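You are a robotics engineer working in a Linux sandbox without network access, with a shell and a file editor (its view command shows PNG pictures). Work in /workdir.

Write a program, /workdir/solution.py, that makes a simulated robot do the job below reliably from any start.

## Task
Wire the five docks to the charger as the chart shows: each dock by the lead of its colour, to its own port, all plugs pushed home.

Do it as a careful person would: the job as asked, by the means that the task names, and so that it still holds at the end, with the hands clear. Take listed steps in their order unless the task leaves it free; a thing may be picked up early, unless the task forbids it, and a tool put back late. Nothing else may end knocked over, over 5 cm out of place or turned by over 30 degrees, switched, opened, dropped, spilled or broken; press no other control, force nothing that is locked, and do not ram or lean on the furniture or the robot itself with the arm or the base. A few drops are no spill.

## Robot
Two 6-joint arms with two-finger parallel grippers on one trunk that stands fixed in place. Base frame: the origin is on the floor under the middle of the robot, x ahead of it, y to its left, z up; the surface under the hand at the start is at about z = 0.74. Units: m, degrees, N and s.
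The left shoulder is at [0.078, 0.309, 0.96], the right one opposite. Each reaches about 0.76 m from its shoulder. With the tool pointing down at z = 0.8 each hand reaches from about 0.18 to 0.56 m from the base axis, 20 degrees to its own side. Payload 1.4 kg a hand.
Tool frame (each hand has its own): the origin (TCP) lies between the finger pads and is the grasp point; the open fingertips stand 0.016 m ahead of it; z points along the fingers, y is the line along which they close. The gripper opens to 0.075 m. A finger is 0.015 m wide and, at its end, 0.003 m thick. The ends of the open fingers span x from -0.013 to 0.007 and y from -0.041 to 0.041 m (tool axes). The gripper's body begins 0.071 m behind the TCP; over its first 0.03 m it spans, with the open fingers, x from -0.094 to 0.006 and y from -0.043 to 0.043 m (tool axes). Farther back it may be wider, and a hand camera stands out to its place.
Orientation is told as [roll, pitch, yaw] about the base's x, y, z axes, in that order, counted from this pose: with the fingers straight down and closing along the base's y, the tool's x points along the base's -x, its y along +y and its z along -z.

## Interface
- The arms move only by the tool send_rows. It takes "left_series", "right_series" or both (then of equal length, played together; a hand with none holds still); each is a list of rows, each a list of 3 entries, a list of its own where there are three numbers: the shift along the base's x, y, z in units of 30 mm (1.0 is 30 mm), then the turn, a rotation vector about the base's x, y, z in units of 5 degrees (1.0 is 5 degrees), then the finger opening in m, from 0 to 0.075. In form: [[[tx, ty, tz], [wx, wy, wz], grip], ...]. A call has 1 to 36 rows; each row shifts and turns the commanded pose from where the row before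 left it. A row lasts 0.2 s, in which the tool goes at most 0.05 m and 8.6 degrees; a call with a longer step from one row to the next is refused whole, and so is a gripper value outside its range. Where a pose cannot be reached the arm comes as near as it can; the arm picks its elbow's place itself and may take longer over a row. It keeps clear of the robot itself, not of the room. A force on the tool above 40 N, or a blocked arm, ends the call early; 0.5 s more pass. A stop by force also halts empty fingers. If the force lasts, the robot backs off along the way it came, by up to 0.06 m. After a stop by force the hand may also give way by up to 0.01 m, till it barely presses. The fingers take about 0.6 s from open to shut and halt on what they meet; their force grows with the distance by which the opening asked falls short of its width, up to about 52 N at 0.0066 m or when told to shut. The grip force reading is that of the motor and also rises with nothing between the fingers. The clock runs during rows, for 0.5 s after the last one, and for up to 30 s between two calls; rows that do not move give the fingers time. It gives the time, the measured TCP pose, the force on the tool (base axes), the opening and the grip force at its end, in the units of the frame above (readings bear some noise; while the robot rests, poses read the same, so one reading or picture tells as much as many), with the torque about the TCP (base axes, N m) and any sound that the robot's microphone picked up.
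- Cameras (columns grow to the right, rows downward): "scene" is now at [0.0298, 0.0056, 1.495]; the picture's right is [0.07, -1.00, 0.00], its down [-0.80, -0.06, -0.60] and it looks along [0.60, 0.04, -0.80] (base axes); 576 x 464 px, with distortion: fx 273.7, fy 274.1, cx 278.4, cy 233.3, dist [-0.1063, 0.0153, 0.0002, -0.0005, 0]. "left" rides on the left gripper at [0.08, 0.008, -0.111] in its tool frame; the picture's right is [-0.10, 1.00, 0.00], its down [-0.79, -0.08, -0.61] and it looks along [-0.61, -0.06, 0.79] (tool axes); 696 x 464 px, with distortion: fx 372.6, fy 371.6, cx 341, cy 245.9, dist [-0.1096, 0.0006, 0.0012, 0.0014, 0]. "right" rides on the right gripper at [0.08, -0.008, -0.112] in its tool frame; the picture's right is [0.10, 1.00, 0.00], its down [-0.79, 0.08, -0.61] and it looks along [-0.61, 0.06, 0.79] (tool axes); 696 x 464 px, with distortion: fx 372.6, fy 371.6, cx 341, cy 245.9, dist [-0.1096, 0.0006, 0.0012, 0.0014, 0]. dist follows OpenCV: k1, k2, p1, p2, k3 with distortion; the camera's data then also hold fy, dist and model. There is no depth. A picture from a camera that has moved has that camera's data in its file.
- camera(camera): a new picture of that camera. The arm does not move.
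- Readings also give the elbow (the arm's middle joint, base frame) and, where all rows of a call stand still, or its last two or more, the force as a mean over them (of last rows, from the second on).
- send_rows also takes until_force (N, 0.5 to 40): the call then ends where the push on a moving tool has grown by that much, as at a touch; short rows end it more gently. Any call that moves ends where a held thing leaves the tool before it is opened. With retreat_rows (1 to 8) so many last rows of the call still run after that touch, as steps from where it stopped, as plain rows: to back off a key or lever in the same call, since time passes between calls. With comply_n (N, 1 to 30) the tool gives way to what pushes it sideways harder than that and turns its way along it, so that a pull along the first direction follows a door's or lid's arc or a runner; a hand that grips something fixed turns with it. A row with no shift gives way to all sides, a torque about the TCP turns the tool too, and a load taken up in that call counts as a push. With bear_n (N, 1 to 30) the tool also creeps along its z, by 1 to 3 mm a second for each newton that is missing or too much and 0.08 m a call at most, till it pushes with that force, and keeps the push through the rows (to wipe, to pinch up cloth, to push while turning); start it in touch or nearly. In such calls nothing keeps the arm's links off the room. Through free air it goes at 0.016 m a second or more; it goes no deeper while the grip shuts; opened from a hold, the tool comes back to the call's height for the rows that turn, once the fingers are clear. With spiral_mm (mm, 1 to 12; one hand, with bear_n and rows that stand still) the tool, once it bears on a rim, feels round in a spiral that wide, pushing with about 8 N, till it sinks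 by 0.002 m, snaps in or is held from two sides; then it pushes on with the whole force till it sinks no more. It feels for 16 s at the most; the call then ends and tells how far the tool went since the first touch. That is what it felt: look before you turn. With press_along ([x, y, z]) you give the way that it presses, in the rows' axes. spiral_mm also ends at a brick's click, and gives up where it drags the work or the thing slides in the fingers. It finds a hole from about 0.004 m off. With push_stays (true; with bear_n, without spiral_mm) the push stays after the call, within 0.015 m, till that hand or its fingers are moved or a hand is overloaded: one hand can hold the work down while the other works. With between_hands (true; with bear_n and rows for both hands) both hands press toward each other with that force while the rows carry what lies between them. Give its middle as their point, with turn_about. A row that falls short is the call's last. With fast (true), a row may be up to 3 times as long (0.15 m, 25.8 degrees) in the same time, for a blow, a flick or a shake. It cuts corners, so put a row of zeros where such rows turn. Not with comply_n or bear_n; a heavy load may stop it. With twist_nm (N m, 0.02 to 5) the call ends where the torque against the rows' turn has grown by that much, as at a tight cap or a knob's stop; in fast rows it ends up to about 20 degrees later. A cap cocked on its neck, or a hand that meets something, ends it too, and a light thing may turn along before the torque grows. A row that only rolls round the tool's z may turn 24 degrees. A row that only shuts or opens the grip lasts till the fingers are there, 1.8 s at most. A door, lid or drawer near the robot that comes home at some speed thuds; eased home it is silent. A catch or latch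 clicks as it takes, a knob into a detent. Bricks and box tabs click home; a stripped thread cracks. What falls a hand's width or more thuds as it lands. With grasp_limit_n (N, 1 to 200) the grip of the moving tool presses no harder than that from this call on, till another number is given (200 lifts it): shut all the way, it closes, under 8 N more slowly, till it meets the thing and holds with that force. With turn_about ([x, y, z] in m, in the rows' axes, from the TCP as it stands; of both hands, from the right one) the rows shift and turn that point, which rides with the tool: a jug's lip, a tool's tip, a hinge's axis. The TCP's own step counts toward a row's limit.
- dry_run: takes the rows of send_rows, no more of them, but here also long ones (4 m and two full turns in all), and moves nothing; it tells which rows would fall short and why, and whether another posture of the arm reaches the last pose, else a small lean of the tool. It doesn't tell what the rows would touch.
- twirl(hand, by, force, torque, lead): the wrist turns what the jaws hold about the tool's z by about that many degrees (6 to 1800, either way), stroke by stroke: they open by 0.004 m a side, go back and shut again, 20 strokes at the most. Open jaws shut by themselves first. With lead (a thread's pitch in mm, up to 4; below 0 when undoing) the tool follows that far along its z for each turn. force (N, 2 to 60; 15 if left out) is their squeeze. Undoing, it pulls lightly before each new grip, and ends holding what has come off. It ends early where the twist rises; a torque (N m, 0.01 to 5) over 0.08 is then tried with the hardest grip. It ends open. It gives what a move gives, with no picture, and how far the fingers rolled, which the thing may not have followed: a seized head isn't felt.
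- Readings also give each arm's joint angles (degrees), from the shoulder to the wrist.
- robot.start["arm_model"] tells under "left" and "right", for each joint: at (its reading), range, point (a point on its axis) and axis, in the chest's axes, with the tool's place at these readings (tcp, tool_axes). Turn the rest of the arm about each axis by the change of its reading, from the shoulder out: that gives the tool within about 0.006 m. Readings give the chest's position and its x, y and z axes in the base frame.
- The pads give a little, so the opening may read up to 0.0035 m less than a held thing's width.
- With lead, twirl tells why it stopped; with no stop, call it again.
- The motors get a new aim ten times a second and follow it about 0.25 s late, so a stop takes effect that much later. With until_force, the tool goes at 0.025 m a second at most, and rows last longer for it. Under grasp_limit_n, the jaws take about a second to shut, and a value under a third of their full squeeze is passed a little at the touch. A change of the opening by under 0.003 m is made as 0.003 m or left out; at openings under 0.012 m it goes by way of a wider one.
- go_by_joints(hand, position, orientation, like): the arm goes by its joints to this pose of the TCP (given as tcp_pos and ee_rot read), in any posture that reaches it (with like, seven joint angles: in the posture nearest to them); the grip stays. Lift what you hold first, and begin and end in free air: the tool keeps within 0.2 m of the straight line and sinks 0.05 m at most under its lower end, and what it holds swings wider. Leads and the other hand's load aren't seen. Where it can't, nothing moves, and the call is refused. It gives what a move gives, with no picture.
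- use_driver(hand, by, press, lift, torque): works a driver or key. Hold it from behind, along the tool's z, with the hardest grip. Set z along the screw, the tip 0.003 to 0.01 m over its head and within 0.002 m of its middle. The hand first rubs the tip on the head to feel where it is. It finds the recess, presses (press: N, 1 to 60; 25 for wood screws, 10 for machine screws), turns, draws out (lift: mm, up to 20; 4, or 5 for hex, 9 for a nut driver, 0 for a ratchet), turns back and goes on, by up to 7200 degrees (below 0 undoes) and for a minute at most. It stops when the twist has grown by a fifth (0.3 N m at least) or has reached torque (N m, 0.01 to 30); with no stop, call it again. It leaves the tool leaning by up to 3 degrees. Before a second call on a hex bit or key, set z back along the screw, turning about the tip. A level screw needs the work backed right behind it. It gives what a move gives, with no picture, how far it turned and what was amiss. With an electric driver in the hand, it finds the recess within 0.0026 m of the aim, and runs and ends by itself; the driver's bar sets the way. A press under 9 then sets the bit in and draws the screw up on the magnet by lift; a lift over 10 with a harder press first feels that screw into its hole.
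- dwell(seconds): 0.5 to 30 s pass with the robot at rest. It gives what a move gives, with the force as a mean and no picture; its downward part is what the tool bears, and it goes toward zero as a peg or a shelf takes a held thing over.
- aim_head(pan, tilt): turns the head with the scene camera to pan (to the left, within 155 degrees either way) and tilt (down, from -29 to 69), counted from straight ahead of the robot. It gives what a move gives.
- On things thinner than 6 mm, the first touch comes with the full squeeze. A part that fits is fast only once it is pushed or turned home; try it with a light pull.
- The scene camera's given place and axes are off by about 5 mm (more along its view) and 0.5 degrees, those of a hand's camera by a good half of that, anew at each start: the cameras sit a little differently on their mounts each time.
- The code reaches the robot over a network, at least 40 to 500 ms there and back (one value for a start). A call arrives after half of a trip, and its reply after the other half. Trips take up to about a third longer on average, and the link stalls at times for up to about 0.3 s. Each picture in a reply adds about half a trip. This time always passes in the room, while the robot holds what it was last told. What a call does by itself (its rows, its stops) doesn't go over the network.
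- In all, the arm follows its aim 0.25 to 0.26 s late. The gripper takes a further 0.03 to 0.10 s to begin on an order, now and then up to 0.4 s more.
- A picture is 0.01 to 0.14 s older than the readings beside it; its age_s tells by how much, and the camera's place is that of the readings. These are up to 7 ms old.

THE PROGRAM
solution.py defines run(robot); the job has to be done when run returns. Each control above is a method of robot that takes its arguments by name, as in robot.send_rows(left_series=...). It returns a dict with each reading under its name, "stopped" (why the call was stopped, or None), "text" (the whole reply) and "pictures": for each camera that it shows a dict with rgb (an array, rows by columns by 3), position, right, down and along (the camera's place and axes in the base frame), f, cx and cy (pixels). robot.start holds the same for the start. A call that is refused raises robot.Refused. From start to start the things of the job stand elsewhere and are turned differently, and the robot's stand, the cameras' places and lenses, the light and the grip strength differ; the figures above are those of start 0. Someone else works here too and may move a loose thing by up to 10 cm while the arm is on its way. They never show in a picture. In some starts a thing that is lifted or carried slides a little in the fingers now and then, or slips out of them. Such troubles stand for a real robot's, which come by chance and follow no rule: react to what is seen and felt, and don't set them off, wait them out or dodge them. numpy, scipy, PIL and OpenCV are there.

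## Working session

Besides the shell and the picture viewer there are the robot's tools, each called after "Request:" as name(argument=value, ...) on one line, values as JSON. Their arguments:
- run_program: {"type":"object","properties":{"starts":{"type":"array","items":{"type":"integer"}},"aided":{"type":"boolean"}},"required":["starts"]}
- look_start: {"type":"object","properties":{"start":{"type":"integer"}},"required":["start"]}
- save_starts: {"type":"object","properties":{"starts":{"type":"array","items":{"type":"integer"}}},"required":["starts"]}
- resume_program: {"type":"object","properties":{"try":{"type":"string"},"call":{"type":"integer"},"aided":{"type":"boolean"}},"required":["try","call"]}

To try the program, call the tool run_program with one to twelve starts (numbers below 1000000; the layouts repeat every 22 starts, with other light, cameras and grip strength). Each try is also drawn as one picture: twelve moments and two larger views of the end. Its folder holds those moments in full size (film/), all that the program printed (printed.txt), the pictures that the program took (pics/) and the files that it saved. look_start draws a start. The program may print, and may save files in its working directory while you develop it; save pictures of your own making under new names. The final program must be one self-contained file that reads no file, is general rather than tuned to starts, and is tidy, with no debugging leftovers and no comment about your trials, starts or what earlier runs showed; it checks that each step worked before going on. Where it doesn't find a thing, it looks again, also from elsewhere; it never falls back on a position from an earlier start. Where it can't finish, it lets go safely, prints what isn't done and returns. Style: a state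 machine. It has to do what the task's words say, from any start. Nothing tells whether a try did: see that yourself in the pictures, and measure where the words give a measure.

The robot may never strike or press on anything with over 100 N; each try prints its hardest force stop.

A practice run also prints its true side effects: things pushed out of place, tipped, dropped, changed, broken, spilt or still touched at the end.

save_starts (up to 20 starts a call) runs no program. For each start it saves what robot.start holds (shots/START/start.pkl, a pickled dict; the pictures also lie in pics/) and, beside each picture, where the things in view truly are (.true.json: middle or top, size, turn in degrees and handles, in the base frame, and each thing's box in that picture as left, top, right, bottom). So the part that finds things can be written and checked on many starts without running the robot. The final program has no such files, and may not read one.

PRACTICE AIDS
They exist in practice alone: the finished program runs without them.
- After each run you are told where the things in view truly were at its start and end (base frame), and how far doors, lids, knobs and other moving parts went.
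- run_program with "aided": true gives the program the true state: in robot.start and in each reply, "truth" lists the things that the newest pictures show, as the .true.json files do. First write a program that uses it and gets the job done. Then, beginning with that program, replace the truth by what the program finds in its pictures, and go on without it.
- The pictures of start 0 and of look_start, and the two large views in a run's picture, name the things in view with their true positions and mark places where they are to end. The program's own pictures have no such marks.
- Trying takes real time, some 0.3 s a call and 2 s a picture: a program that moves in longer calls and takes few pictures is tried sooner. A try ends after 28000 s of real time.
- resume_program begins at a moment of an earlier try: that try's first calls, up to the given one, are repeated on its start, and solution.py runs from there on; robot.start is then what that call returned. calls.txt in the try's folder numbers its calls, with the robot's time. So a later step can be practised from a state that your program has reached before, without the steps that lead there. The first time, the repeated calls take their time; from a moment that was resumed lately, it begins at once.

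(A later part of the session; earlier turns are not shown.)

Request:
run_program(starts=[464,427,510,527,515,532,549,508,511,512,513,514], aided=true)

```text
start 464: the program ran to its end; ended at 936 s after 435 calls; force stops 0; side effects: none; picture: runs/072_start464/film.png
truly, at the start (base frame, m): blue lead middle [0.498, 0.06, 0.742]; blue flat plug middle [0.543, 0.302, 0.745], turned -5.0 degrees; blue small plug middle [0.452, -0.184, 0.745], turned 171.0 degrees; green lead middle [0.326, 0.146, 0.742]; green flat plug middle [0.32, 0.392, 0.745], turned 1.0 degrees; green small plug middle [0.332, -0.099, 0.745], turned -179.0 degrees; pink lead middle [0.502, 0.096, 0.743]; pink flat plug middle [0.474, 0.335, 0.745], turned 5.0 degrees; pink small plug middle [0.516, -0.142, 0.745], turned 174.0 degrees; yellow lead middle [0.365, 0.18, 0.742]; yellow flat plug middle [0.359, 0.426, 0.745], turned 1.0 degrees; yellow small plug middle [0.371, -0.066, 0.745], turned -179.0 degrees; red lead middle [0.41, 0.11, 0.742]; red flat plug middle [0.409, 0.355, 0.745], turned 0.0 degrees; red small plug middle [0.41, -0.135, 0.745], turned -180.0 degrees; cordless nail buffer middle [0.533, -0.33, 0.861], turned -90.0 degrees
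truly, at the end (base frame, m): blue lead middle [0.426, 0.35, 0.756]; blue flat plug middle [0.551, 0.181, 0.774], turned 90.0 degrees; blue small plug middle [0.471, 0.53, 0.774], turned -89.0 degrees; green lead middle [0.396, 0.308, 0.757]; green flat plug middle [0.551, 0.217, 0.773], turned -90.0 degrees; green small plug middle [0.47, 0.44, 0.774], turned -90.0 degrees; pink lead middle [0.43, 0.015, 0.753]; pink flat plug middle [0.551, 0.109, 0.774], turned -90.0 degrees; pink small plug middle [0.551, -0.1, 0.774], turned -90.0 degrees; yellow lead middle [0.441, -0.042, 0.757]; yellow flat plug middle [0.551, 0.145, 0.774], turned -90.0 degrees; yellow small plug middle [0.471, -0.24, 0.774], turned -90.0 degrees; red lead middle [0.45, -0.124, 0.767]; red flat plug middle [0.551, 0.073, 0.774], turned -89.0 degrees; red small plug middle [0.47, -0.33, 0.774], turned -92.0 degrees; cordless toothbrush middle [0.533, 0.53, 0.883], turned -90.0 degrees
chart: the blue lead joins dock 1 and port 2, from the left
chart: the green lead joins dock 2 and port 1, from the left
chart: the pink lead joins dock 3 and port 4, from the left
chart: the red lead joins dock 5 and port 5, from the left
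chart: the yellow lead joins dock 4 and port 3, from the left
the red lead's dock plug is home
the pink lead's dock plug is home
the yellow lead's dock plug is home
grasp: the left arm stopped: stopped in row 7 (left hand): the held thing left the tool; the commanded pose is now the measured one
the red lead's charger plug is home
the yellow lead's charger plug is home
the pink lead's charger plug is home
the blue lead's dock plug is home
the blue lead's charger plug is home
the green lead's dock plug is home
the green lead's charger plug is home
all five docks are wired

start 427: the program ran to its end; ended at 2800 s after 1219 calls; force stops 5, the hardest at 41 N; side effects: charge green lead a on the floor; charge green lead b on the floor; picture: runs/072_start427/film.png
truly, at the start (base frame, m): blue lead middle [0.33, 0.121, 0.742]; blue flat plug middle [0.291, 0.364, 0.745], turned 8.0 degrees; blue small plug middle [0.369, -0.121, 0.745], turned -171.0 degrees; green lead middle [0.251, 0.069, 0.743]; green flat plug middle [0.246, 0.314, 0.745], turned -1.0 degrees; green small plug middle [0.218, -0.166, 0.745], turned 157.0 degrees; pink lead middle [0.383, -0.025, 0.742]; pink flat plug middle [0.379, 0.221, 0.745], turned 1.0 degrees; pink small plug middle [0.386, -0.271, 0.745], turned -179.0 degrees; yellow lead middle [0.243, -0.028, 0.742]; yellow flat plug middle [0.222, 0.215, 0.745], turned 4.0 degrees; yellow small plug middle [0.261, -0.272, 0.745], turned -180.0 degrees; red lead middle [0.319, -0.027, 0.743]; red flat plug middle [0.329, 0.219, 0.746], turned -4.0 degrees; red small plug middle [0.319, -0.272, 0.745], turned -179.0 degrees; cordless face brush middle [0.513, -0.2, 0.865], turned -90.0 degrees
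truly, at the end (base frame, m): blue lead middle [0.324, 0.244, 0.757]; blue flat plug middle [0.451, 0.081, 0.774], turned -90.0 degrees; blue small plug middle [0.371, 0.43, 0.774], turned -90.0 degrees; pink lead middle [0.33, -0.087, 0.753]; pink flat plug middle [0.451, 0.009, 0.774], turned -90.0 degrees; pink small plug middle [0.451, -0.2, 0.774], turned -90.0 degrees; yellow lead middle [0.228, -0.285, 0.674]; yellow small plug middle [0.371, -0.34, 0.775], turned 7.0 degrees; red lead middle [0.351, -0.223, 0.761]; red flat plug middle [0.451, -0.027, 0.774], turned -89.0 degrees; red small plug middle [0.37, -0.429, 0.774], turned -92.0 degrees; cordless toothbrush middle [0.433, 0.43, 0.883], turned -90.0 degrees; cordless nail buffer middle [0.433, -0.43, 0.861], turned -90.0 degrees; cordless foot file middle [0.433, -0.34, 0.86], turned -90.0 degrees; cordless flosser middle [0.433, 0.34, 0.881], turned -90.0 degrees; cordless face brush middle [0.513, -0.2, 0.865], turned -90.0 degrees
chart: the blue lead joins dock 1 and port 2, from the left
chart: the green lead joins dock 2 and port 1, from the left
chart: the pink lead joins dock 3 and port 4, from the left
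chart: the red lead joins dock 5 and port 5, from the left
chart: the yellow lead joins dock 4 and port 3, from the left
the red lead's dock plug is home
set_aside: the right arm stopped: stopped in row 3 (right hand): the force on the tool passed its limit at 40 N (the readings are from after the stop); the commanded pose is now the measured one
grasp: the yellow lead's dock plug does not lie where it was seen
grasp: the yellow lead's dock plug does not lie where it was seen
the yellow lead's dock plug is home
the pink lead's dock plug is home
the red lead's charger plug is home
the pink lead's charger plug is home
the blue lead's dock plug is home
the blue lead's charger plug is home
tug: no piece of the cord of the green lead's dock plug can be taken
tug: no piece of the cord of the green lead's dock plug can be taken
tug: no piece of the cord of the green lead's dock plug can be taken
tug: no piece of the cord of the green lead's dock plug can be taken
tug: no piece of the cord of the green lead's charger plug can be taken
tug: no piece of the cord of the green lead's charger plug can be taken
tug: no piece of the cord of the green lead's charger plug can be taken
tug: no piece of the cord of the green lead's charger plug can be taken
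the yellow lead's dock plug is not home
the yellow lead's dock plug is home
tug: the right arm stopped: stopped in row 13 (right hand): the force on the tool passed its limit at 41 N (the readings are from after the stop); the commanded pose is now the measured one
tug: no piece of the cord of the green lead's dock plug can be taken
tug: no piece of the cord of the green lead's dock plug can be taken
tug: no piece of the cord of the green lead's dock plug can be taken
tug: no piece of the cord of the green lead's dock plug can be taken
tug: no piece of the cord of the green lead's charger plug can be taken
tug: no piece of the cord of the green lead's charger plug can be taken
tug: no piece of the cord of the green lead's charger plug can be taken
tug: no piece of the cord of the green lead's charger plug can be taken
the yellow lead's dock plug is not home
the yellow lead's dock plug is in, to be looked at
not done: the green lead's charger plug, the green lead's dock plug, the yellow lead's charger plug

start 510: the program ran to its end; ended at 1030 s after 420 calls; force stops 0; side effects: none; picture: runs/072_start510/film.png
truly, at the start (base frame, m): blue lead middle [0.358, -0.039, 0.742]; blue flat plug middle [0.354, 0.207, 0.745], turned 1.0 degrees; blue small plug middle [0.361, -0.285, 0.745], turned -179.0 degrees; green lead middle [0.263, -0.189, 0.742]; green flat plug middle [0.237, 0.055, 0.745], turned 7.0 degrees; green small plug middle [0.287, -0.432, 0.745], turned -176.0 degrees; pink lead middle [0.43, -0.059, 0.742]; pink flat plug middle [0.456, 0.186, 0.745], turned -6.0 degrees; pink small plug middle [0.404, -0.303, 0.745], turned 174.0 degrees; yellow lead middle [0.3, -0.113, 0.745]; yellow flat plug middle [0.286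, 0.13, 0.745], turned 16.0 degrees; yellow small plug middle [0.269, -0.355, 0.745], turned 176.0 degrees; red lead middle [0.284, -0.009, 0.742]; red flat plug middle [0.235, 0.229, 0.745], turned 10.0 degrees; red small plug middle [0.328, -0.246, 0.745], turned -170.0 degrees; cordless face brush middle [0.513, -0.25, 0.865], turned -90.0 degrees
truly, at the end (base frame, m): blue lead middle [0.33, 0.204, 0.755]; blue flat plug middle [0.451, 0.031, 0.774], turned 90.0 degrees; blue small plug middle [0.371, 0.38, 0.774], turned -89.0 degrees; green lead middle [0.295, 0.159, 0.757]; green flat plug middle [0.451, 0.067, 0.774], turned -90.0 degrees; green small plug middle [0.37, 0.29, 0.774], turned -90.0 degrees; pink lead middle [0.329, -0.136, 0.754]; pink flat plug middle [0.451, -0.041, 0.774], turned -90.0 degrees; pink small plug middle [0.451, -0.25, 0.774], turned -90.0 degrees; yellow lead middle [0.348, -0.19, 0.757]; yellow flat plug middle [0.451, -0.005, 0.774], turned -89.0 degrees; yellow small plug middle [0.371, -0.389, 0.773], turned -92.0 degrees; red lead middle [0.347, -0.273, 0.765]; red flat plug middle [0.451, -0.077, 0.774], turned -90.0 degrees; red small plug middle [0.37, -0.479, 0.774], turned -93.0 degrees; cordless nail buffer middle [0.433, -0.48, 0.861], turned -90.0 degrees
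chart: the blue lead joins dock 1 and port 2, from the left
chart: the green lead joins dock 2 and port 1, from the left
chart: the pink lead joins dock 3 and port 4, from the left
chart: the red lead joins dock 5 and port 5, from the left
chart: the yellow lead joins dock 4 and port 3, from the left
the yellow lead's dock plug is home
the pink lead's dock plug is home
the red lead's dock plug is home
the yellow lead's charger plug is home
the red lead's charger plug is home
the pink lead's charger plug is home
the blue lead's dock plug is home
the blue lead's charger plug is home
the green lead's dock plug is home
the green lead's charger plug is home
all five docks are wired

start 527: the program ran to its end; ended at 1995 s after 945 calls; force stops 0; side effects: charge blue lead a on the floor; charge blue lead b on the floor; charge green lead a on the floor; charge green lead b on the floor; picture: runs/072_start527/film.png
truly, at the start (base frame, m): blue lead middle [0.322, 0.057, 0.742]; blue flat plug middle [0.285, 0.299, 0.745], turned 7.0 degrees; blue small plug middle [0.353, -0.186, 0.745], turned -176.0 degrees; green lead middle [0.229, -0.109, 0.742]; green flat plug middle [0.224, 0.137, 0.745], turned 1.0 degrees; green small plug middle [0.234, -0.353, 0.745], turned -179.0 degrees; pink lead middle [0.367, -0.062, 0.742]; pink flat plug middle [0.381, 0.184, 0.745], turned -3.0 degrees; pink small plug middle [0.355, -0.308, 0.745], turned 176.0 degrees; yellow lead middle [0.307, 0.013, 0.743]; yellow flat plug middle [0.333, 0.255, 0.745], turned -5.0 degrees; yellow small plug middle [0.279, -0.229, 0.745], turned 174.0 degrees; red lead middle [0.3, -0.09, 0.744]; red flat plug middle [0.302, 0.15, 0.748], turned -6.0 degrees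; red small plug middle [0.293, -0.329, 0.745], turned 174.0 degrees; cordless flosser middle [0.433, 0.29, 0.881], turned -90.0 degrees
truly, at the end (base frame, m): pink lead middle [0.337, -0.119, 0.753]; pink flat plug middle [0.451, -0.041, 0.774], turned -90.0 degrees; pink small plug middle [0.451, -0.25, 0.774], turned -90.0 degrees; yellow lead middle [0.348, -0.19, 0.756]; yellow flat plug middle [0.451, -0.005, 0.774], turned -90.0 degrees; yellow small plug middle [0.37, -0.389, 0.774], turned -92.0 degrees; red lead middle [0.35, -0.273, 0.758]; red flat plug middle [0.451, -0.077, 0.774], turned -89.0 degrees; red small plug middle [0.37, -0.479, 0.774], turned -91.0 degrees; cordless nail buffer middle [0.433, -0.48, 0.861], turned -90.0 degrees; cordless foot file middle [0.433, -0.39, 0.86], turned -90.0 degrees; cordless toothbrush middle [0.433, 0.38, 0.883], turned -90.0 degrees; cordless flosser middle [0.433, 0.29, 0.881], turned -90.0 degrees; cordless face brush middle [0.513, -0.25, 0.865], turned -90.0 degrees
ock 4 and port 3, from the left
the red lead's dock plug is home
the yellow lead's dock plug is home
the pink lead's dock plug is home
the red lead's charger plug is home
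grasp: the fingers closed to 0.0176 m on the blue lead's dock plug
grasp: the fingers closed to 0.0161 m on the blue lead's dock plug
the yellow lead's charger plug is home
the pink lead's charger plug is home
the blue lead's dock plug is home
tug: something is in the fingers' way at the blue lead's charger plug
tug: the fingers closed to 0.0 m on the cord of the blue lead's charger plug
tug: the fingers closed to 0.0006 m on the cord of the blue lead's charger plug
tug: no piece of the cord of the green lead's dock plug can be taken
tug: no piece of the cord of the green lead's dock plug can be taken
tug: no piece of the cord of the green lead's dock plug can be taken
tug: no piece of the cord of the green lead's dock plug can be taken
tug: no piece of the cord of the green lead's charger plug can be taken
tug: no piece of the cord of the green lead's charger plug can be taken
tug: no piece of the cord of the green lead's charger plug can be taken
tug: no piece of the cord of the green lead's charger plug can be taken
tug: the fingers closed to 0.0 m on the cord of the blue lead's charger plug
the blue lead's dock plug is not home
tug: neither the blue lead's dock plug nor its cord shows
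tug: neither the blue lead's dock plug nor its cord shows
tug: neither the blue lead's dock plug nor its cord shows
tug: no piece of the cord of the blue lead's charger plug can be taken
tug: no piece of the cord of the blue lead's charger plug can be taken
tug: neither the blue lead's dock plug nor its cord shows
tug: neither the blue lead's dock plug nor its cord shows
tug: neither the blue lead's dock plug nor its cord shows
tug: no piece of the cord of the green lead's dock plug can be taken
tug: no piece of the cord of the green lead's dock plug can be taken
tug: no piece of the cord of the green lead's dock plug can be taken
tug: no piece of the cord of the green lead's dock plug can be taken
tug: no piece of the cord of the green lead's charger plug can be taken
tug: no piece of the cord of the green lead's charger plug can be taken
tug: no piece of the cord of the green lead's charger plug can be taken
tug: no piece of the cord of the green lead's charger plug can be taken
not done: the blue lead's charger plug, the blue lead's dock plug, the green lead's charger plug, the green lead's dock plug

start 515: the program ran to its end; ended at 904 s after 385 calls; force stops 0; side effects: none; picture: runs/072_start515/film.png
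truly, at the start (base frame, m): blue lead middle [0.33, 0.121, 0.742]; blue flat plug middle [0.291, 0.364, 0.745], turned 8.0 degrees; blue small plug middle [0.369, -0.121, 0.745], turned -171.0 degrees; green lead middle [0.251, 0.069, 0.743]; green flat plug middle [0.246, 0.314, 0.745], turned -1.0 degrees; green small plug middle [0.218, -0.166, 0.745], turned 157.0 degrees; pink lead middle [0.383, -0.025, 0.742]; pink flat plug middle [0.379, 0.221, 0.745], turned 1.0 degrees; pink small plug middle [0.386, -0.271, 0.745], turned -179.0 degrees; yellow lead middle [0.243, -0.028, 0.742]; yellow flat plug middle [0.222, 0.215, 0.745], turned 4.0 degrees; yellow small plug middle [0.261, -0.272, 0.745], turned -180.0 degrees; red lead middle [0.319, -0.027, 0.743]; red flat plug middle [0.329, 0.219, 0.746], turned -4.0 degrees; red small plug middle [0.319, -0.272, 0.745], turned -179.0 degrees; cordless face brush middle [0.513, -0.2, 0.865], turned -90.0 degrees
truly, at the end (base frame, m): blue lead middle [0.328, 0.252, 0.757]; blue flat plug middle [0.451, 0.081, 0.774], turned 89.0 degrees; blue small plug middle [0.371, 0.43, 0.774], turned -89.0 degrees; green lead middle [0.294, 0.21, 0.759]; green flat plug middle [0.451, 0.117, 0.773], turned -90.0 degrees; green small plug middle [0.369, 0.34, 0.773], turned -90.0 degrees; pink lead middle [0.333, -0.076, 0.753]; pink flat plug middle [0.451, 0.009, 0.774], turned -90.0 degrees; pink small plug middle [0.451, -0.2, 0.774], turned -90.0 degrees; yellow lead middle [0.348, -0.138, 0.757]; yellow flat plug middle [0.451, 0.045, 0.774], turned -90.0 degrees; yellow small plug middle [0.371, -0.339, 0.774], turned -92.0 degrees; red lead middle [0.349, -0.223, 0.762]; red flat plug middle [0.451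, -0.027, 0.774], turned -89.0 degrees; red small plug middle [0.37, -0.429, 0.774], turned -91.0 degrees; cordless toothbrush middle [0.433, 0.43, 0.883], turned -90.0 degrees
chart: the blue lead joins dock 1 and port 2, from the left
chart: the green lead joins dock 2 and port 1, from the left
chart: the pink lead joins dock 3 and port 4, from the left
chart: the red lead joins dock 5 and port 5, from the left
chart: the yellow lead joins dock 4 and port 3, from the left
the red lead's dock plug is home
the yellow lead's dock plug is home
the pink lead's dock plug is home
the red lead's charger plug is home
the yellow lead's charger plug is home
the pink lead's charger plug is home
the blue lead's dock plug is home
the blue lead's charger plug is home
the green lead's dock plug is home
the green lead's charger plug is home
all five docks are wired

start 532: the program ran to its end; ended at 1204 s after 496 calls; force stops 0; side effects: none; picture: runs/072_start532/film.png
truly, at the start (base frame, m): blue lead middle [0.358, -0.039, 0.742]; blue flat plug middle [0.354, 0.207, 0.745], turned 1.0 degrees; blue small plug middle [0.361, -0.285, 0.745], turned -179.0 degrees; green lead middle [0.263, -0.189, 0.742]; green flat plug middle [0.237, 0.055, 0.745], turned 7.0 degrees; green small plug middle [0.287, -0.433, 0.745], turned -176.0 degrees; pink lead middle [0.43, -0.059, 0.742]; pink flat plug middle [0.456, 0.186, 0.745], turned -6.0 degrees; pink small plug middle [0.404, -0.303, 0.745], turned 174.0 degrees; yellow lead middle [0.3, -0.113, 0.745]; yellow flat plug middle [0.286, 0.13, 0.745], turned 16.0 degrees; yellow small plug middle [0.268, -0.355, 0.745], turned 176.0 degrees; red lead middle [0.284, -0.009, 0.742]; red flat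 plug middle [0.235, 0.229, 0.745], turned 10.0 degrees; red small plug middle [0.328, -0.246, 0.745], turned -170.0 degrees; cordless flosser middle [0.433, 0.29, 0.881], turned -90.0 degrees
truly, at the end (base frame, m): blue lead middle [0.326, 0.189, 0.757]; blue flat plug middle [0.451, 0.031, 0.774], turned -90.0 degrees; blue small plug middle [0.371, 0.38, 0.774], turned -89.0 degrees; green lead middle [0.342, 0.218, 0.766]; green flat plug middle [0.451, 0.067, 0.774], turned -90.0 degrees; green small plug middle [0.37, 0.29, 0.774], turned -90.0 degrees; pink lead middle [0.33, -0.135, 0.753]; pink flat plug middle [0.451, -0.041, 0.774], turned -90.0 degrees; pink small plug middle [0.451, -0.25, 0.774], turned -91.0 degrees; yellow lead middle [0.35, -0.191, 0.756]; yellow flat plug middle [0.451, -0.005, 0.774], turned -90.0 degrees; yellow small plug middle [0.371, -0.39, 0.774], turned -91.0 degrees; red lead middle [0.347, -0.273, 0.763]; red flat plug middle [0.451, -0.077, 0.774], turned -89.0 degrees; red small plug middle [0.37, -0.48, 0.774], turned -92.0 degrees; cordless nail buffer middle [0.433, -0.48, 0.861], turned -90.0 degrees
chart: the blue lead joins dock 1 and port 2, from the left
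chart: the green lead joins dock 2 and port 1, from the left
chart: the pink lead joins dock 3 and port 4, from the left
chart: the red lead joins dock 5 and port 5, from the left
chart: the yellow lead joins dock 4 and port 3, from the left
the yellow lead's dock plug is home
the pink lead's dock plug is home
the red lead's dock plug is home
grasp: something is in the fingers' way at the yellow lead's charger plug
the yellow lead's charger plug is home
the red lead's charger plug is home
the pink lead's charger plug is home
the blue lead's dock plug is home
the blue lead's charger plug is home
the green lead's dock plug is home
the green lead's charger plug is home
all five docks are wired

start 549: the program ran to its end; ended at 750 s after 347 calls; force stops 0; side effects: none; picture: runs/072_start549/film.png
truly, at the start (base frame, m): blue lead middle [0.322, 0.057, 0.742]; blue flat plug middle [0.286, 0.299, 0.745], turned 7.0 degrees; blue small plug middle [0.353, -0.186, 0.745], turned -176.0 degrees; green lead middle [0.229, -0.109, 0.742]; green flat plug middle [0.224, 0.137, 0.745], turned 1.0 degrees; green small plug middle [0.234, -0.354, 0.745], turned -179.0 degrees; pink lead middle [0.367, -0.062, 0.742]; pink flat plug middle [0.381, 0.183, 0.745], turned -3.0 degrees; pink small plug middle [0.355, -0.308, 0.745], turned 176.0 degrees; yellow lead middle [0.307, 0.012, 0.743]; yellow flat plug middle [0.333, 0.255, 0.745], turned -5.0 degrees; yellow small plug middle [0.279, -0.229, 0.745], turned 174.0 degrees; red lead middle [0.3, -0.09, 0.744]; red flat plug middle [0.302, 0.149, 0.748], turned -6.0 degrees; red small plug middle [0.293, -0.329, 0.745], turned 174.0 degrees; cordless face brush middle [0.513, -0.25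, 0.865], turned -90.0 degrees
truly, at the end (base frame, m): blue lead middle [0.327, 0.204, 0.757]; blue flat plug middle [0.451, 0.031, 0.774], turned 89.0 degrees; blue small plug middle [0.371, 0.38, 0.774], turned -89.0 degrees; green lead middle [0.343, 0.203, 0.754]; green flat plug middle [0.451, 0.067, 0.774], turned -90.0 degrees; green small plug middle [0.37, 0.29, 0.774], turned -90.0 degrees; pink lead middle [0.329, -0.136, 0.753]; pink flat plug middle [0.451, -0.041, 0.774], turned -90.0 degrees; pink small plug middle [0.45, -0.25, 0.774], turned -90.0 degrees; yellow lead middle [0.34, -0.19, 0.757]; yellow flat plug middle [0.451, -0.005, 0.774], turned -90.0 degrees; yellow small plug middle [0.371, -0.39, 0.774], turned -91.0 degrees; red lead middle [0.349, -0.274, 0.767]; red flat plug middle [0.451, -0.077, 0.774], turned -89.0 degrees; red small plug middle [0.37, -0.479, 0.774], turned -92.0 degrees; cordless nail buffer middle [0.433, -0.48, 0.861], turned -90.0 degrees
chart: the blue lead joins dock 1 and port 2, from the left
chart: the green lead joins dock 2 and port 1, from the left
chart: the pink lead joins dock 3 and port 4, from the left
chart: the red lead joins dock 5 and port 5, from the left
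chart: the yellow lead joins dock 4 and port 3, from the left
the red lead's dock plug is home
the yellow lead's dock plug is home
the pink lead's dock plug is home
the red lead's charger plug is home
the yellow lead's charger plug is home
the pink lead's charger plug is home
the blue lead's dock plug is home
the blue lead's charger plug is home
the green lead's dock plug is home
the green lead's charger plug is home
all five docks are wired

start 508: the program ran to its end; ended at 1090 s after 423 calls; force stops 0; side effects: none; picture: runs/072_start508/film.png
truly, at the start (base frame, m): blue lead middle [0.498, 0.06, 0.742]; blue flat plug middle [0.543, 0.302, 0.745], turned -5.0 degrees; blue small plug middle [0.452, -0.183, 0.745], turned 171.0 degrees; green lead middle [0.326, 0.146, 0.742]; green flat plug middle [0.32, 0.392, 0.745], turned 1.0 degrees; green small plug middle [0.332, -0.099, 0.745], turned -179.0 degrees; pink lead middle [0.502, 0.096, 0.743]; pink flat plug middle [0.473, 0.335, 0.745], turned 5.0 degrees; pink small plug middle [0.516, -0.142, 0.745], turned 174.0 degrees; yellow lead middle [0.365, 0.18, 0.742]; yellow flat plug middle [0.359, 0.426, 0.745], turned 1.0 degrees; yellow small plug middle [0.371, -0.066, 0.745], turned -179.0 degrees; red lead middle [0.41, 0.11, 0.742]; red flat plug middle [0.409, 0.356, 0.745], turned 0.0 degrees; red small plug middle [0.41, -0.135, 0.745], turned -180.0 degrees; cordless nail buffer middle [0.533, -0.33, 0.861], turned -90.0 degrees
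truly, at the end (base frame, m): blue lead middle [0.428, 0.352, 0.755]; blue flat plug middle [0.551, 0.181, 0.774], turned 90.0 degrees; blue small plug middle [0.471, 0.53, 0.774], turned -89.0 degrees; green lead middle [0.396, 0.309, 0.758]; green flat plug middle [0.551, 0.217, 0.774], turned -90.0 degrees; green small plug middle [0.469, 0.44, 0.774], turned -90.0 degrees; pink lead middle [0.438, 0.033, 0.751]; pink flat plug middle [0.551, 0.109, 0.774], turned -90.0 degrees; pink small plug middle [0.551, -0.1, 0.774], turned -90.0 degrees; yellow lead middle [0.441, -0.042, 0.756]; yellow flat plug middle [0.551, 0.145, 0.774], turned -90.0 degrees; yellow small plug middle [0.471, -0.24, 0.774], turned -91.0 degrees; red lead middle [0.452, -0.124, 0.761]; red flat plug middle [0.551, 0.073, 0.774], turned -89.0 degrees; red small plug middle [0.47, -0.329, 0.774], turned -91.0 degrees; cordless toothbrush middle [0.533, 0.53, 0.883], turned -90.0 degrees
chart: the blue lead joins dock 1 and port 2, from the left
chart: the green lead joins dock 2 and port 1, from the left
chart: the pink lead joins dock 3 and port 4, from the left
chart: the red lead joins dock 5 and port 5, from the left
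chart: the yellow lead joins dock 4 and port 3, from the left
the red lead's dock plug is home
the yellow lead's dock plug is home
the pink lead's dock plug is home
the red lead's charger plug is home
the yellow lead's charger plug is home
the pink lead's charger plug is home
the blue lead's dock plug is home
grasp: the fingers closed to 0.0102 m on the blue lead's charger plug
the blue lead's charger plug is home
the green lead's dock plug is home
the green lead's charger plug is home
all five docks are wired

start 511: the program ran to its end; ended at 922 s after 375 calls; force stops 0; side effects: none; picture: runs/072_start511/film.png
truly, at the start (base frame, m): blue lead middle [0.515, -0.065, 0.743]; blue flat plug middle [0.563, 0.176, 0.745], turned -3.0 degrees; blue small plug middle [0.451, -0.302, 0.745], turned 170.0 degrees; green lead middle [0.35, -0.114, 0.742]; green flat plug middle [0.358, 0.132, 0.745], turned -2.0 degrees; green small plug middle [0.341, -0.359, 0.745], turned 178.0 degrees; pink lead middle [0.504, -0.042, 0.742]; pink flat plug middle [0.515, 0.197, 0.745], turned -5.0 degrees; pink small plug middle [0.492, -0.281, 0.745], turned 169.0 degrees; yellow lead middle [0.407, 0.081, 0.743]; yellow flat plug middle [0.425, 0.323, 0.745], turned -5.0 degrees; yellow small plug middle [0.394, -0.16, 0.745], turned -179.0 degrees; red lead middle [0.417, -0.061, 0.743]; red flat plug middle [0.433, 0.178, 0.745], turned -3.0 degrees; red small plug middle [0.405, -0.302, 0.745], turned 176.0 degrees; cordless face brush middle [0.613, -0.25, 0.865], turned -90.0 degrees
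truly, at the end (base frame, m): blue lead middle [0.425, 0.192, 0.755]; blue flat plug middle [0.551, 0.031, 0.774], turned -90.0 degrees; blue small plug middle [0.471, 0.38, 0.774], turned -89.0 degrees; green lead middle [0.396, 0.156, 0.759]; green flat plug middle [0.551, 0.067, 0.773], turned -90.0 degrees; green small plug middle [0.469, 0.29, 0.773], turned -90.0 degrees; pink lead middle [0.43, -0.135, 0.753]; pink flat plug middle [0.551, -0.041, 0.773], turned -90.0 degrees; pink small plug middle [0.551, -0.25, 0.774], turned -90.0 degrees; yellow lead middle [0.441, -0.191, 0.757]; yellow flat plug middle [0.551, -0.005, 0.774], turned -90.0 degrees; yellow small plug middle [0.471, -0.39, 0.774], turned -91.0 degrees; red lead middle [0.452, -0.274, 0.762]; red flat plug middle [0.551, -0.077, 0.774], turned -90.0 degrees; red small plug middle [0.47, -0.479, 0.774], turned -91.0 degrees; cordless nail buffer middle [0.533, -0.48, 0.861], turned -90.0 degrees
chart: the blue lead joins dock 1 and port 2, from the left
chart: the green lead joins dock 2 and port 1, from the left
chart: the pink lead joins dock 3 and port 4, from the left
chart: the red lead joins dock 5 and port 5, from the left
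chart: the yellow lead joins dock 4 and port 3, from the left
the red lead's dock plug is home
the yellow lead's dock plug is home
the pink lead's dock plug is home
the red lead's charger plug is home
the yellow lead's charger plug is home
the pink lead's charger plug is home
the blue lead's dock plug is home
the blue lead's charger plug is home
the green lead's dock plug is home
the green lead's charger plug is home
all five docks are wired

start 512: the program ran to its end; ended at 1068 s after 451 calls; force stops 0; side effects: none; picture: runs/072_start512/film.png
truly, at the start (base frame, m): blue lead middle [0.431, -0.095, 0.742]; blue flat plug middle [0.485, 0.142, 0.745], turned -10.0 degrees; blue small plug middle [0.38, -0.334, 0.745], turned 168.0 degrees; green lead middle [0.273, 0.021, 0.742]; green flat plug middle [0.276, 0.267, 0.745], turned -1.0 degrees; green small plug middle [0.27, -0.224, 0.745], turned 179.0 degrees; pink lead middle [0.503, 0.057, 0.742]; pink flat plug middle [0.559, 0.295, 0.745], turned -15.0 degrees; pink small plug middle [0.472, -0.186, 0.745], turned 176.0 degrees; yellow lead middle [0.317, 0.089, 0.742]; yellow flat plug middle [0.294, 0.334, 0.745], turned 5.0 degrees; yellow small plug middle [0.339, -0.157, 0.745], turned -175.0 degrees; red lead middle [0.433, -0.002, 0.744]; red flat plug middle [0.474, 0.234, 0.745], turned -11.0 degrees; red small plug middle [0.415, -0.243, 0.747], turned 173.0 degrees; cordless face brush middle [0.563, -0.2, 0.865], turned -90.0 degrees
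truly, at the end (base frame, m): blue lead middle [0.375, 0.242, 0.755]; blue flat plug middle [0.501, 0.081, 0.774], turned -90.0 degrees; blue small plug middle [0.421, 0.43, 0.774], turned -89.0 degrees; green lead middle [0.346, 0.208, 0.76]; green flat plug middle [0.501, 0.117, 0.774], turned -90.0 degrees; green small plug middle [0.419, 0.34, 0.774], turned -90.0 degrees; pink lead middle [0.38, -0.085, 0.753]; pink flat plug middle [0.501, 0.009, 0.774], turned -90.0 degrees; pink small plug middle [0.501, -0.2, 0.774], turned -90.0 degrees; yellow lead middle [0.39, -0.141, 0.757]; yellow flat plug middle [0.501, 0.045, 0.774], turned -89.0 degrees; yellow small plug middle [0.421, -0.34, 0.774], turned -91.0 degrees; red lead middle [0.401, -0.224, 0.762]; red flat plug middle [0.501, -0.027, 0.774], turned -89.0 degrees; red small plug middle [0.42, -0.429, 0.774], turned -92.0 degrees; cordless toothbrush middle [0.483, 0.43, 0.883], turned -90.0 degrees
chart: the blue lead joins dock 1 and port 2, from the left
chart: the green lead joins dock 2 and port 1, from the left
chart: the pink lead joins dock 3 and port 4, from the left
chart: the red lead joins dock 5 and port 5, from the left
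chart: the yellow lead joins dock 4 and port 3, from the left
the red lead's dock plug is home
the pink lead's dock plug is home
the red lead's charger plug is home
the yellow lead's dock plug is home
the yellow lead's charger plug is home
the pink lead's charger plug is home
the blue lead's dock plug is home
the blue lead's charger plug is home
the green lead's dock plug is home
the green lead's charger plug is home
all five docks are wired

start 513: the program ran to its end; ended at 1087 s after 504 calls; force stops 0; side effects: none; picture: runs/072_start513/film.png
truly, at the start (base frame, m): blue lead middle [0.403, 0.07, 0.742]; blue flat plug middle [0.403, 0.316, 0.745], turned 0.0 degrees; blue small plug middle [0.403, -0.176, 0.745], turned -180.0 degrees; green lead middle [0.309, -0.032, 0.742]; green flat plug middle [0.308, 0.213, 0.745], turned 1.0 degrees; green small plug middle [0.315, -0.277, 0.745], turned -179.0 degrees; pink lead middle [0.467, 0.037, 0.742]; pink flat plug middle [0.446, 0.282, 0.745], turned 5.0 degrees; pink small plug middle [0.487, -0.209, 0.745], turned -175.0 degrees; yellow lead middle [0.38, 0.178, 0.744]; yellow flat plug middle [0.375, 0.421, 0.745], turned 4.0 degrees; yellow small plug middle [0.329, -0.055, 0.745], turned 155.0 degrees; red lead middle [0.332, 0.057, 0.748]; red flat plug middle [0.361, 0.298, 0.748], turned 56.0 degrees; red small plug middle [0.347, -0.187, 0.746], turned -128.0 degrees; cordless flosser middle [0.483, 0.39, 0.881], turned -90.0 degrees
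truly, at the end (base frame, m): blue lead middle [0.374, 0.292, 0.755]; blue flat plug middle [0.5, 0.131, 0.774], turned -91.0 degrees; blue small plug middle [0.421, 0.48, 0.774], turned -89.0 degrees; green lead middle [0.346, 0.257, 0.759]; green flat plug middle [0.501, 0.167, 0.774], turned -90.0 degrees; green small plug middle [0.42, 0.39, 0.774], turned -90.0 degrees; pink lead middle [0.38, -0.035, 0.753]; pink flat plug middle [0.501, 0.059, 0.774], turned -90.0 degrees; pink small plug middle [0.501, -0.15, 0.774], turned -91.0 degrees; yellow lead middle [0.389, -0.091, 0.757]; yellow flat plug middle [0.501, 0.095, 0.774], turned -89.0 degrees; yellow small plug middle [0.42, -0.289, 0.774], turned -92.0 degrees; red lead middle [0.403, -0.176, 0.766]; red flat plug middle [0.501, 0.023, 0.774], turned 91.0 degrees; red small plug middle [0.42, -0.38, 0.774], turned 88.0 degrees; cordless toothbrush middle [0.483, 0.48, 0.883], turned -90.0 degrees
chart: the blue lead joins dock 1 and port 2, from the left
chart: the green lead joins dock 2 and port 1, from the left
chart: the pink lead joins dock 3 and port 4, from the left
chart: the red lead joins dock 5 and port 5, from the left
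chart: the yellow lead joins dock 4 and port 3, from the left
grasp: the fingers closed to 0.0101 m on the red lead's dock plug
the red lead's dock plug is home
grasp: something is in the fingers' way at the yellow lead's dock plug
the yellow lead's dock plug is home
the pink lead's dock plug is home
the red lead's charger plug is home
the yellow lead's charger plug is home
the pink lead's charger plug is home
the blue lead's dock plug is home
the blue lead's charger plug is home
the green lead's dock plug is home
the green lead's charger plug is home
all five docks are wired

start 514: the program ran to its end; ended at 1153 s after 521 calls; force stops 2, the hardest at 40 N; side effects: none; picture: runs/072_start514/film.png
truly, at the start (base frame, m): blue lead middle [0.406, 0.111, 0.742]; blue flat plug middle [0.403, 0.357, 0.745], turned 1.0 degrees; blue small plug middle [0.409, -0.135, 0.745], turned -179.0 degrees; green lead middle [0.32, 0.006, 0.742]; green flat plug middle [0.265, 0.243, 0.745], turned 23.0 degrees; green small plug middle [0.35, -0.236, 0.745], turned -172.0 degrees; pink lead middle [0.462, 0.104, 0.742]; pink flat plug middle [0.465, 0.35, 0.745], turned -1.0 degrees; pink small plug middle [0.459, -0.142, 0.745], turned 179.0 degrees; yellow lead middle [0.319, 0.126, 0.743]; yellow flat plug middle [0.301, 0.368, 0.745], turned 11.0 degrees; yellow small plug middle [0.324, -0.118, 0.745], turned -180.0 degrees; red lead middle [0.362, 0.105, 0.742]; red flat plug middle [0.364, 0.351, 0.745], turned 0.0 degrees; red small plug middle [0.361, -0.14, 0.745], turned 180.0 degrees; cordless nail buffer middle [0.483, -0.33, 0.861], turned -90.0 degrees
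truly, at the end (base frame, m): blue lead middle [0.377, 0.342, 0.756]; blue flat plug middle [0.501, 0.181, 0.774], turned -91.0 degrees; blue small plug middle [0.42, 0.53, 0.774], turned -89.0 degrees; green lead middle [0.345, 0.306, 0.758]; green flat plug middle [0.501, 0.217, 0.773], turned -90.0 degrees; green small plug middle [0.419, 0.439, 0.773], turned -87.0 degrees; pink lead middle [0.384, 0.026, 0.752]; pink flat plug middle [0.501, 0.109, 0.774], turned -90.0 degrees; pink small plug middle [0.501, -0.1, 0.774], turned -90.0 degrees; yellow lead middle [0.398, -0.041, 0.756]; yellow flat plug middle [0.501, 0.145, 0.774], turned -90.0 degrees; yellow small plug middle [0.421, -0.239, 0.774], turned -92.0 degrees; red lead middle [0.399, -0.123, 0.759]; red flat plug middle [0.501, 0.072, 0.774], turned -89.0 degrees; red small plug middle [0.42, -0.33, 0.774], turned -92.0 degrees; cordless toothbrush middle [0.483, 0.53, 0.883], turned -90.0 degrees
chart: the blue lead joins dock 1 and port 2, from the left
chart: the green lead joins dock 2 and port 1, from the left
chart: the pink lead joins dock 3 and port 4, from the left
chart: the red lead joins dock 5 and port 5, from the left
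chart: the yellow lead joins dock 4 and port 3, from the left
the red lead's dock plug is home
grasp: something is in the fingers' way at the yellow lead's dock plug
the yellow lead's dock plug is home
the pink lead's dock plug is home
the red lead's charger plug is home
grasp: something is in the fingers' way at the yellow lead's charger plug
the yellow lead's charger plug is home
the pink lead's charger plug is home
the blue lead's dock plug is home
grasp: something is in the fingers' way at the blue lead's charger plug
the blue lead's charger plug is home
the green lead's dock plug is home
the green lead's charger plug is home
all five docks are wired
```

```bash
cd /workdir; python3 dev/brief.py 072_start427 0 330 | cut -c1-420; echo; python3 dev/brief.py 072_start527 0 420 | cut -c1-420; cat tmp/hv.py
```

```text
 socket err 1.8 [6, 7, 8, 7, 7, 6, 8, 8, 7, 6] chart True [1.09 0.97 0.29]
Rs #63 at [0.32 -0.274] yaw -89 w 12.0 grip right -12 flip stage [0.36 -0.24] -45 low 0.01 0.0121
Rs #75 at [0.363 -0.243] yaw -46 w 12.1 grip right 43 low 0.01 0.0121 align#86 [1 0.8] [0.4 0.8] push *snap
Ys #99 at [0.262 -0.271] yaw -89 w 13.1 FLANKED grip right -12 flip stage [0.36 -0.24] -45 low 0.01 0.0121 STOP r3 r 40 N !! SETBACK the right arm stopped: r3 r 40 N recover#108
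Ys #116 at [0.303 -0.532] yaw 122 w 11.7 h13 tug#118 piece [0.329 -0.47] right 0 to [0.255 -0.39]
Ys #130 at [0.263 -0.477] yaw 148 w 11.4 h13 grip right -12 flip stage [0.36 -0.24] -45 ROLL on its side 0 low 0.02 0.0101
Ys #143 at [0.361 -0.243] yaw -59 w 12.0 h13 grip right 43 !! SETBACK Ys does not lie where it was seen low 0.32 0.026 recover#148
Ys #151 at [0.361 -0.243] yaw -58 w 12.0 h13 grip right 28 stage [0.405 -0.21] -30 ROLL on its side 0 low 0.07 0.0097
Ys #163 at [0.405 -0.211] yaw -45 w 11.5 h13 grip right 43 !! SETBACK Ys does not lie where it was seen low 0.31 0.0257 recover#168
Ys #171 at [0.405 -0.211] yaw -45 w 11.5 h13 grip right 28 stage [0.345 -0.54] -30 ROLL on its side 0 low 0.05 0.0097
Ys #183 at [0.345 -0.538] yaw -103 w 12.9 h15 grip right 0 stage [0.33 -0.6] -60 ROLL on its side 0 low 0.02 0.0099
Ys #195 at [0.329 -0.595] yaw -116 w 12.7 h15 grip right 15 stage [0.315 -0.66] -75 ROLL on its side 0 low 0.02 0.0099
Ys #207 at [0.314 -0.65] yaw -121 w 12.8 h15 grip right 43 ROLL on its side 0 low 0.27 0.0101 align#218 [-0.2 -0.3] push *snap
Ps #228 at [0.386 -0.271] yaw -89 w 12.3 grip left 48 stage [0.36 -0.24] -45 low 0.02 0.0121
Ps #241 at [0.364 -0.26] yaw -65 w 12.4 grip right 43 low 0.02 0.0121 align#252 [-0 -0.5] push [-0.2 0.2] STOP r12 r the arm was blocked STOP r10 r the arm was blocked *snap
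Gf #267 at [0.252 0.242] yaw 94 w 16.1 grip left 0 stage [0.3 0.6] 75 tow low 0.01 0.0161 *thud, thud
Bf #281 at [0.292 0.366] yaw 98 w 15.9 grip left 0 stage [0.33 0.57] 45 tow land [-1.2 -2.3 -0.6] fixed low 0.01 0.0161
Yf #296 search#296 tug#296 piece [0.217 -0.366] right -12 to [0.33 -0.27] land [-0.7 -1.4 3.2] fixed
Yf #310 search#310 tug#310 piece [0.215 -0.267] right -12 to [0.33 -0.18] land [-0.4 -0 2.9] fixed
Yf #324 search#324 tug#324 piece [0.233 -0.282] right -12 to [0.33 -0.27] land [-1.2 0.3 2.7] fixed

 socket err 3.6 [6, 7, 8, 7, 6, 6, 8, 8, 8, 6] chart True [1.06 0.99 0.31]
Rs #63 at [0.297 -0.329] yaw -96 w 12.3 grip right 38 low 0.02 0.012 align#74 [-1.7 3.4] [0.9 0.7] push *snap
Ys #87 at [0.283 -0.229] yaw -97 w 12.4 grip right -12 flip stage [0.405 -0.24] -45 low 0.01 0.012
Ys #99 at [0.406 -0.243] yaw -49 w 12.0 ttilt -9 h17 grip right 43 NOSEDOWN -7 low 0.06 0.012 align#111 [-0.1 2.2] [0.1 -0.2] push *snap
Ps #124 at [0.359 -0.307] yaw -93 w 12.4 grip right 43 low 0.03 0.012 align#134 [0.2 1.2] [-0.1 -0.4] push STOP r11 r the arm was blocked STOP r10 r the arm was blocked *snap
Gf #152 at [0.229 0.137] yaw 91 w 16.1 grip left -12 flip stage [0.27 0.57] 105 tow low 0.01 0.0161
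Bf #166 at [0.288 0.3] yaw 97 w 15.0 FLANKED PINNED
Rf #168 at [0.318 -0.045] yaw 84 w 16.2 ttilt -3 h13 FLANKED grip right 15 stage [0.405 -0.09] 45 low 0.01 0.0162
Rf #181 at [0.403 -0.095] yaw 47 w 16.1 ttilt -4 h14 grip right 43 NOSEDOWN -4 low 0.02 0.0161 align#192 [-3.1 0.9] [-0.9 0.2] push *snap
Bf #205 notseen x1 true [0.285, 0.299, 0.745]
Bs #209 at [0.287 0.3] yaw 99 w 12.6 FLANKED grip left 0 stage [0.36 0.51] 15 ROLL on an edge 30 low 0.02 0.0161
Bs #221 at [0.357 0.509] yaw 16 w 16.2 FLANKED grip left 0 stage [0.345 0.57] 0 !! SETBACK the fingers closed to 0.0176 m on Bs low 0.01 0.0176 recover#228
Bs #232 at [0.357 0.513] yaw 18 w 16.4 FLANKED tug#234 piece [0.294 0.478] left 0 to [0.255 0.39]
Bs #246 at [0.279 0.463] yaw 28 w 16.4 grip left 0 stage [0.375 0.57] 45 !! SETBACK the fingers closed to 0.0161 m on Bs low 0.01 0.0161 recover#253
Yf #257 at [0.339 0.062] yaw 92 w 16.2 grip right 43 low 0.02 0.016 align#267 [-2.9 1.4] [1.6 0.5] [-0.8 -0] push *snap
Pf #283 at [0.385 0.182] yaw 87 w 16.1 grip right 43 land [1.8 -0.2 0.5] fixed low 0.01 0.016 align#294 [-2.1 -0] [-0.7 0.1] push *snap
Bs #307 at [0.312 0.084] yaw -91 w 12.2 tug#309 piece [0.311 0.152] left 0 to [0.3 0.21]
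Bs #321 at [0.302 0.137] yaw -92 w 12.2 grip left 43 low 0.03 0.012 align#332 [1 1] *thud, thud, thud [0.4 -0.2] push *snap
Bf #345 search#345 tug#345 piece [0.209 0.384] left -12 to [0.33 0.33] land [-0.9 1.6 3.8] fixed
Bf #359 search#359 tug#359 piece [0.211 0.327] left -12 to [0.33 0.33] land [-1.2 -0.2 3.6] fixed
Bf #373 search#373 tug#373 piece [0.226 0.343] left -12 to [0.33 0.33] land [-2.7 -0.2 3.5] fixed
Bf #387 search#387 tug#387 piece [0.235 0.364] left -12 to [0.33 0.33] land [-0.4 -0 3.7] fixed
Bf #401 search#401 tug#401 piece [0.258 0.375] left 0 to [0.3 0.33]
Bf #414 search#414 tug#414 piece [0.218 0.347] left -12 to [0.33 0.33] land [-1.4 0.8 3.9] fixed
# hv.py COLS RUN:n,n  head views nearest to these calls, cropped
exec(open('/workdir/dev/data.py').read())
import os; TOP,BOT=map(int,os.environ.get("ROWS","195,365").split(",")); ims=[];lab=[]
for arg in sys.argv[2:]:
  run,ns=arg.split(':')
  H=[r for r in pickle.load(open(f'/workdir/runs/{run}/log.pkl','rb'))['log'] if r['what']=='head']
  if '-' in ns:
    a,b=map(int,ns.split('-')); rs=[r for r in H if a<=r['n']<=b]
  else: rs=[min(H,key=lambda r:abs(r['n']-int(n))) for n in ns.split(',')]
  for r in rs:
    im=cv2.imdecode(r['view']['rgb'],1)[...,::-1]
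    ims.append(cv2.resize(im[TOP:BOT,0:576],None,fx=1.5,fy=1.5,interpolation=cv2.INTER_CUBIC)); lab.append('%s %d'%(run[4:],r['n']))
sheet(ims,int(sys.argv[1]),'/workdir/tmp/a.png',lab)
```

```bash
cd /workdir && ROWS=190,370 python3 tmp/hv.py 2 072_start427:97,114,128,226,265,279,294; cp tmp/a.png tmp/b.png;  ROWS=190,370 python3 tmp/hv.py 2 072_start527:62,150,164,203,230,244,255,305,319,343; sed -n 100,112p runs/072_start427/calls.txt; grep -A8 -e "-- grasp #10" runs/072_start427/say.txt | cut -c1-200
```

```text
100 208.2 s send_rows
101 208.4 s camera
102 212.6 s send_rows
103 214.7 s send_rows
104 214.8 s camera
105 217.4 s send_rows
106 219.2 s send_rows
107 221.3 s send_rows
108 222.6 s send_rows
109 223.5 s go_by_joints
110 231.3 s send_rows
111 238.8 s send_rows
112 241.1 s send_rows
-- grasp #101 t=208 Ys
    land [-1.  -0.1  0.4] 
    low 0.01 at [ 0.262 -0.27 ] yaw -89 w 13.0 |err [ -1.  -0. -40.] yaw 1 ttilt 0 width 0.0121
-- set_aside #107 t=221 Ys
STOP stopped in row 3 (right hand): the force on the tool passed its limit at 40 N (the readings are from after the stop); the commanded pose is now the measured one
!! SETBACK the right arm stopped: stopped in row 3 (right hand): the force on the tool passed its limit at 40 N (the readings are from after the stop); the commanded pose is now the measured one
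-- recover #108 t=223 Ys
-- choose #114 t=245 Ys
-- locate #116 t=252 Ys
```

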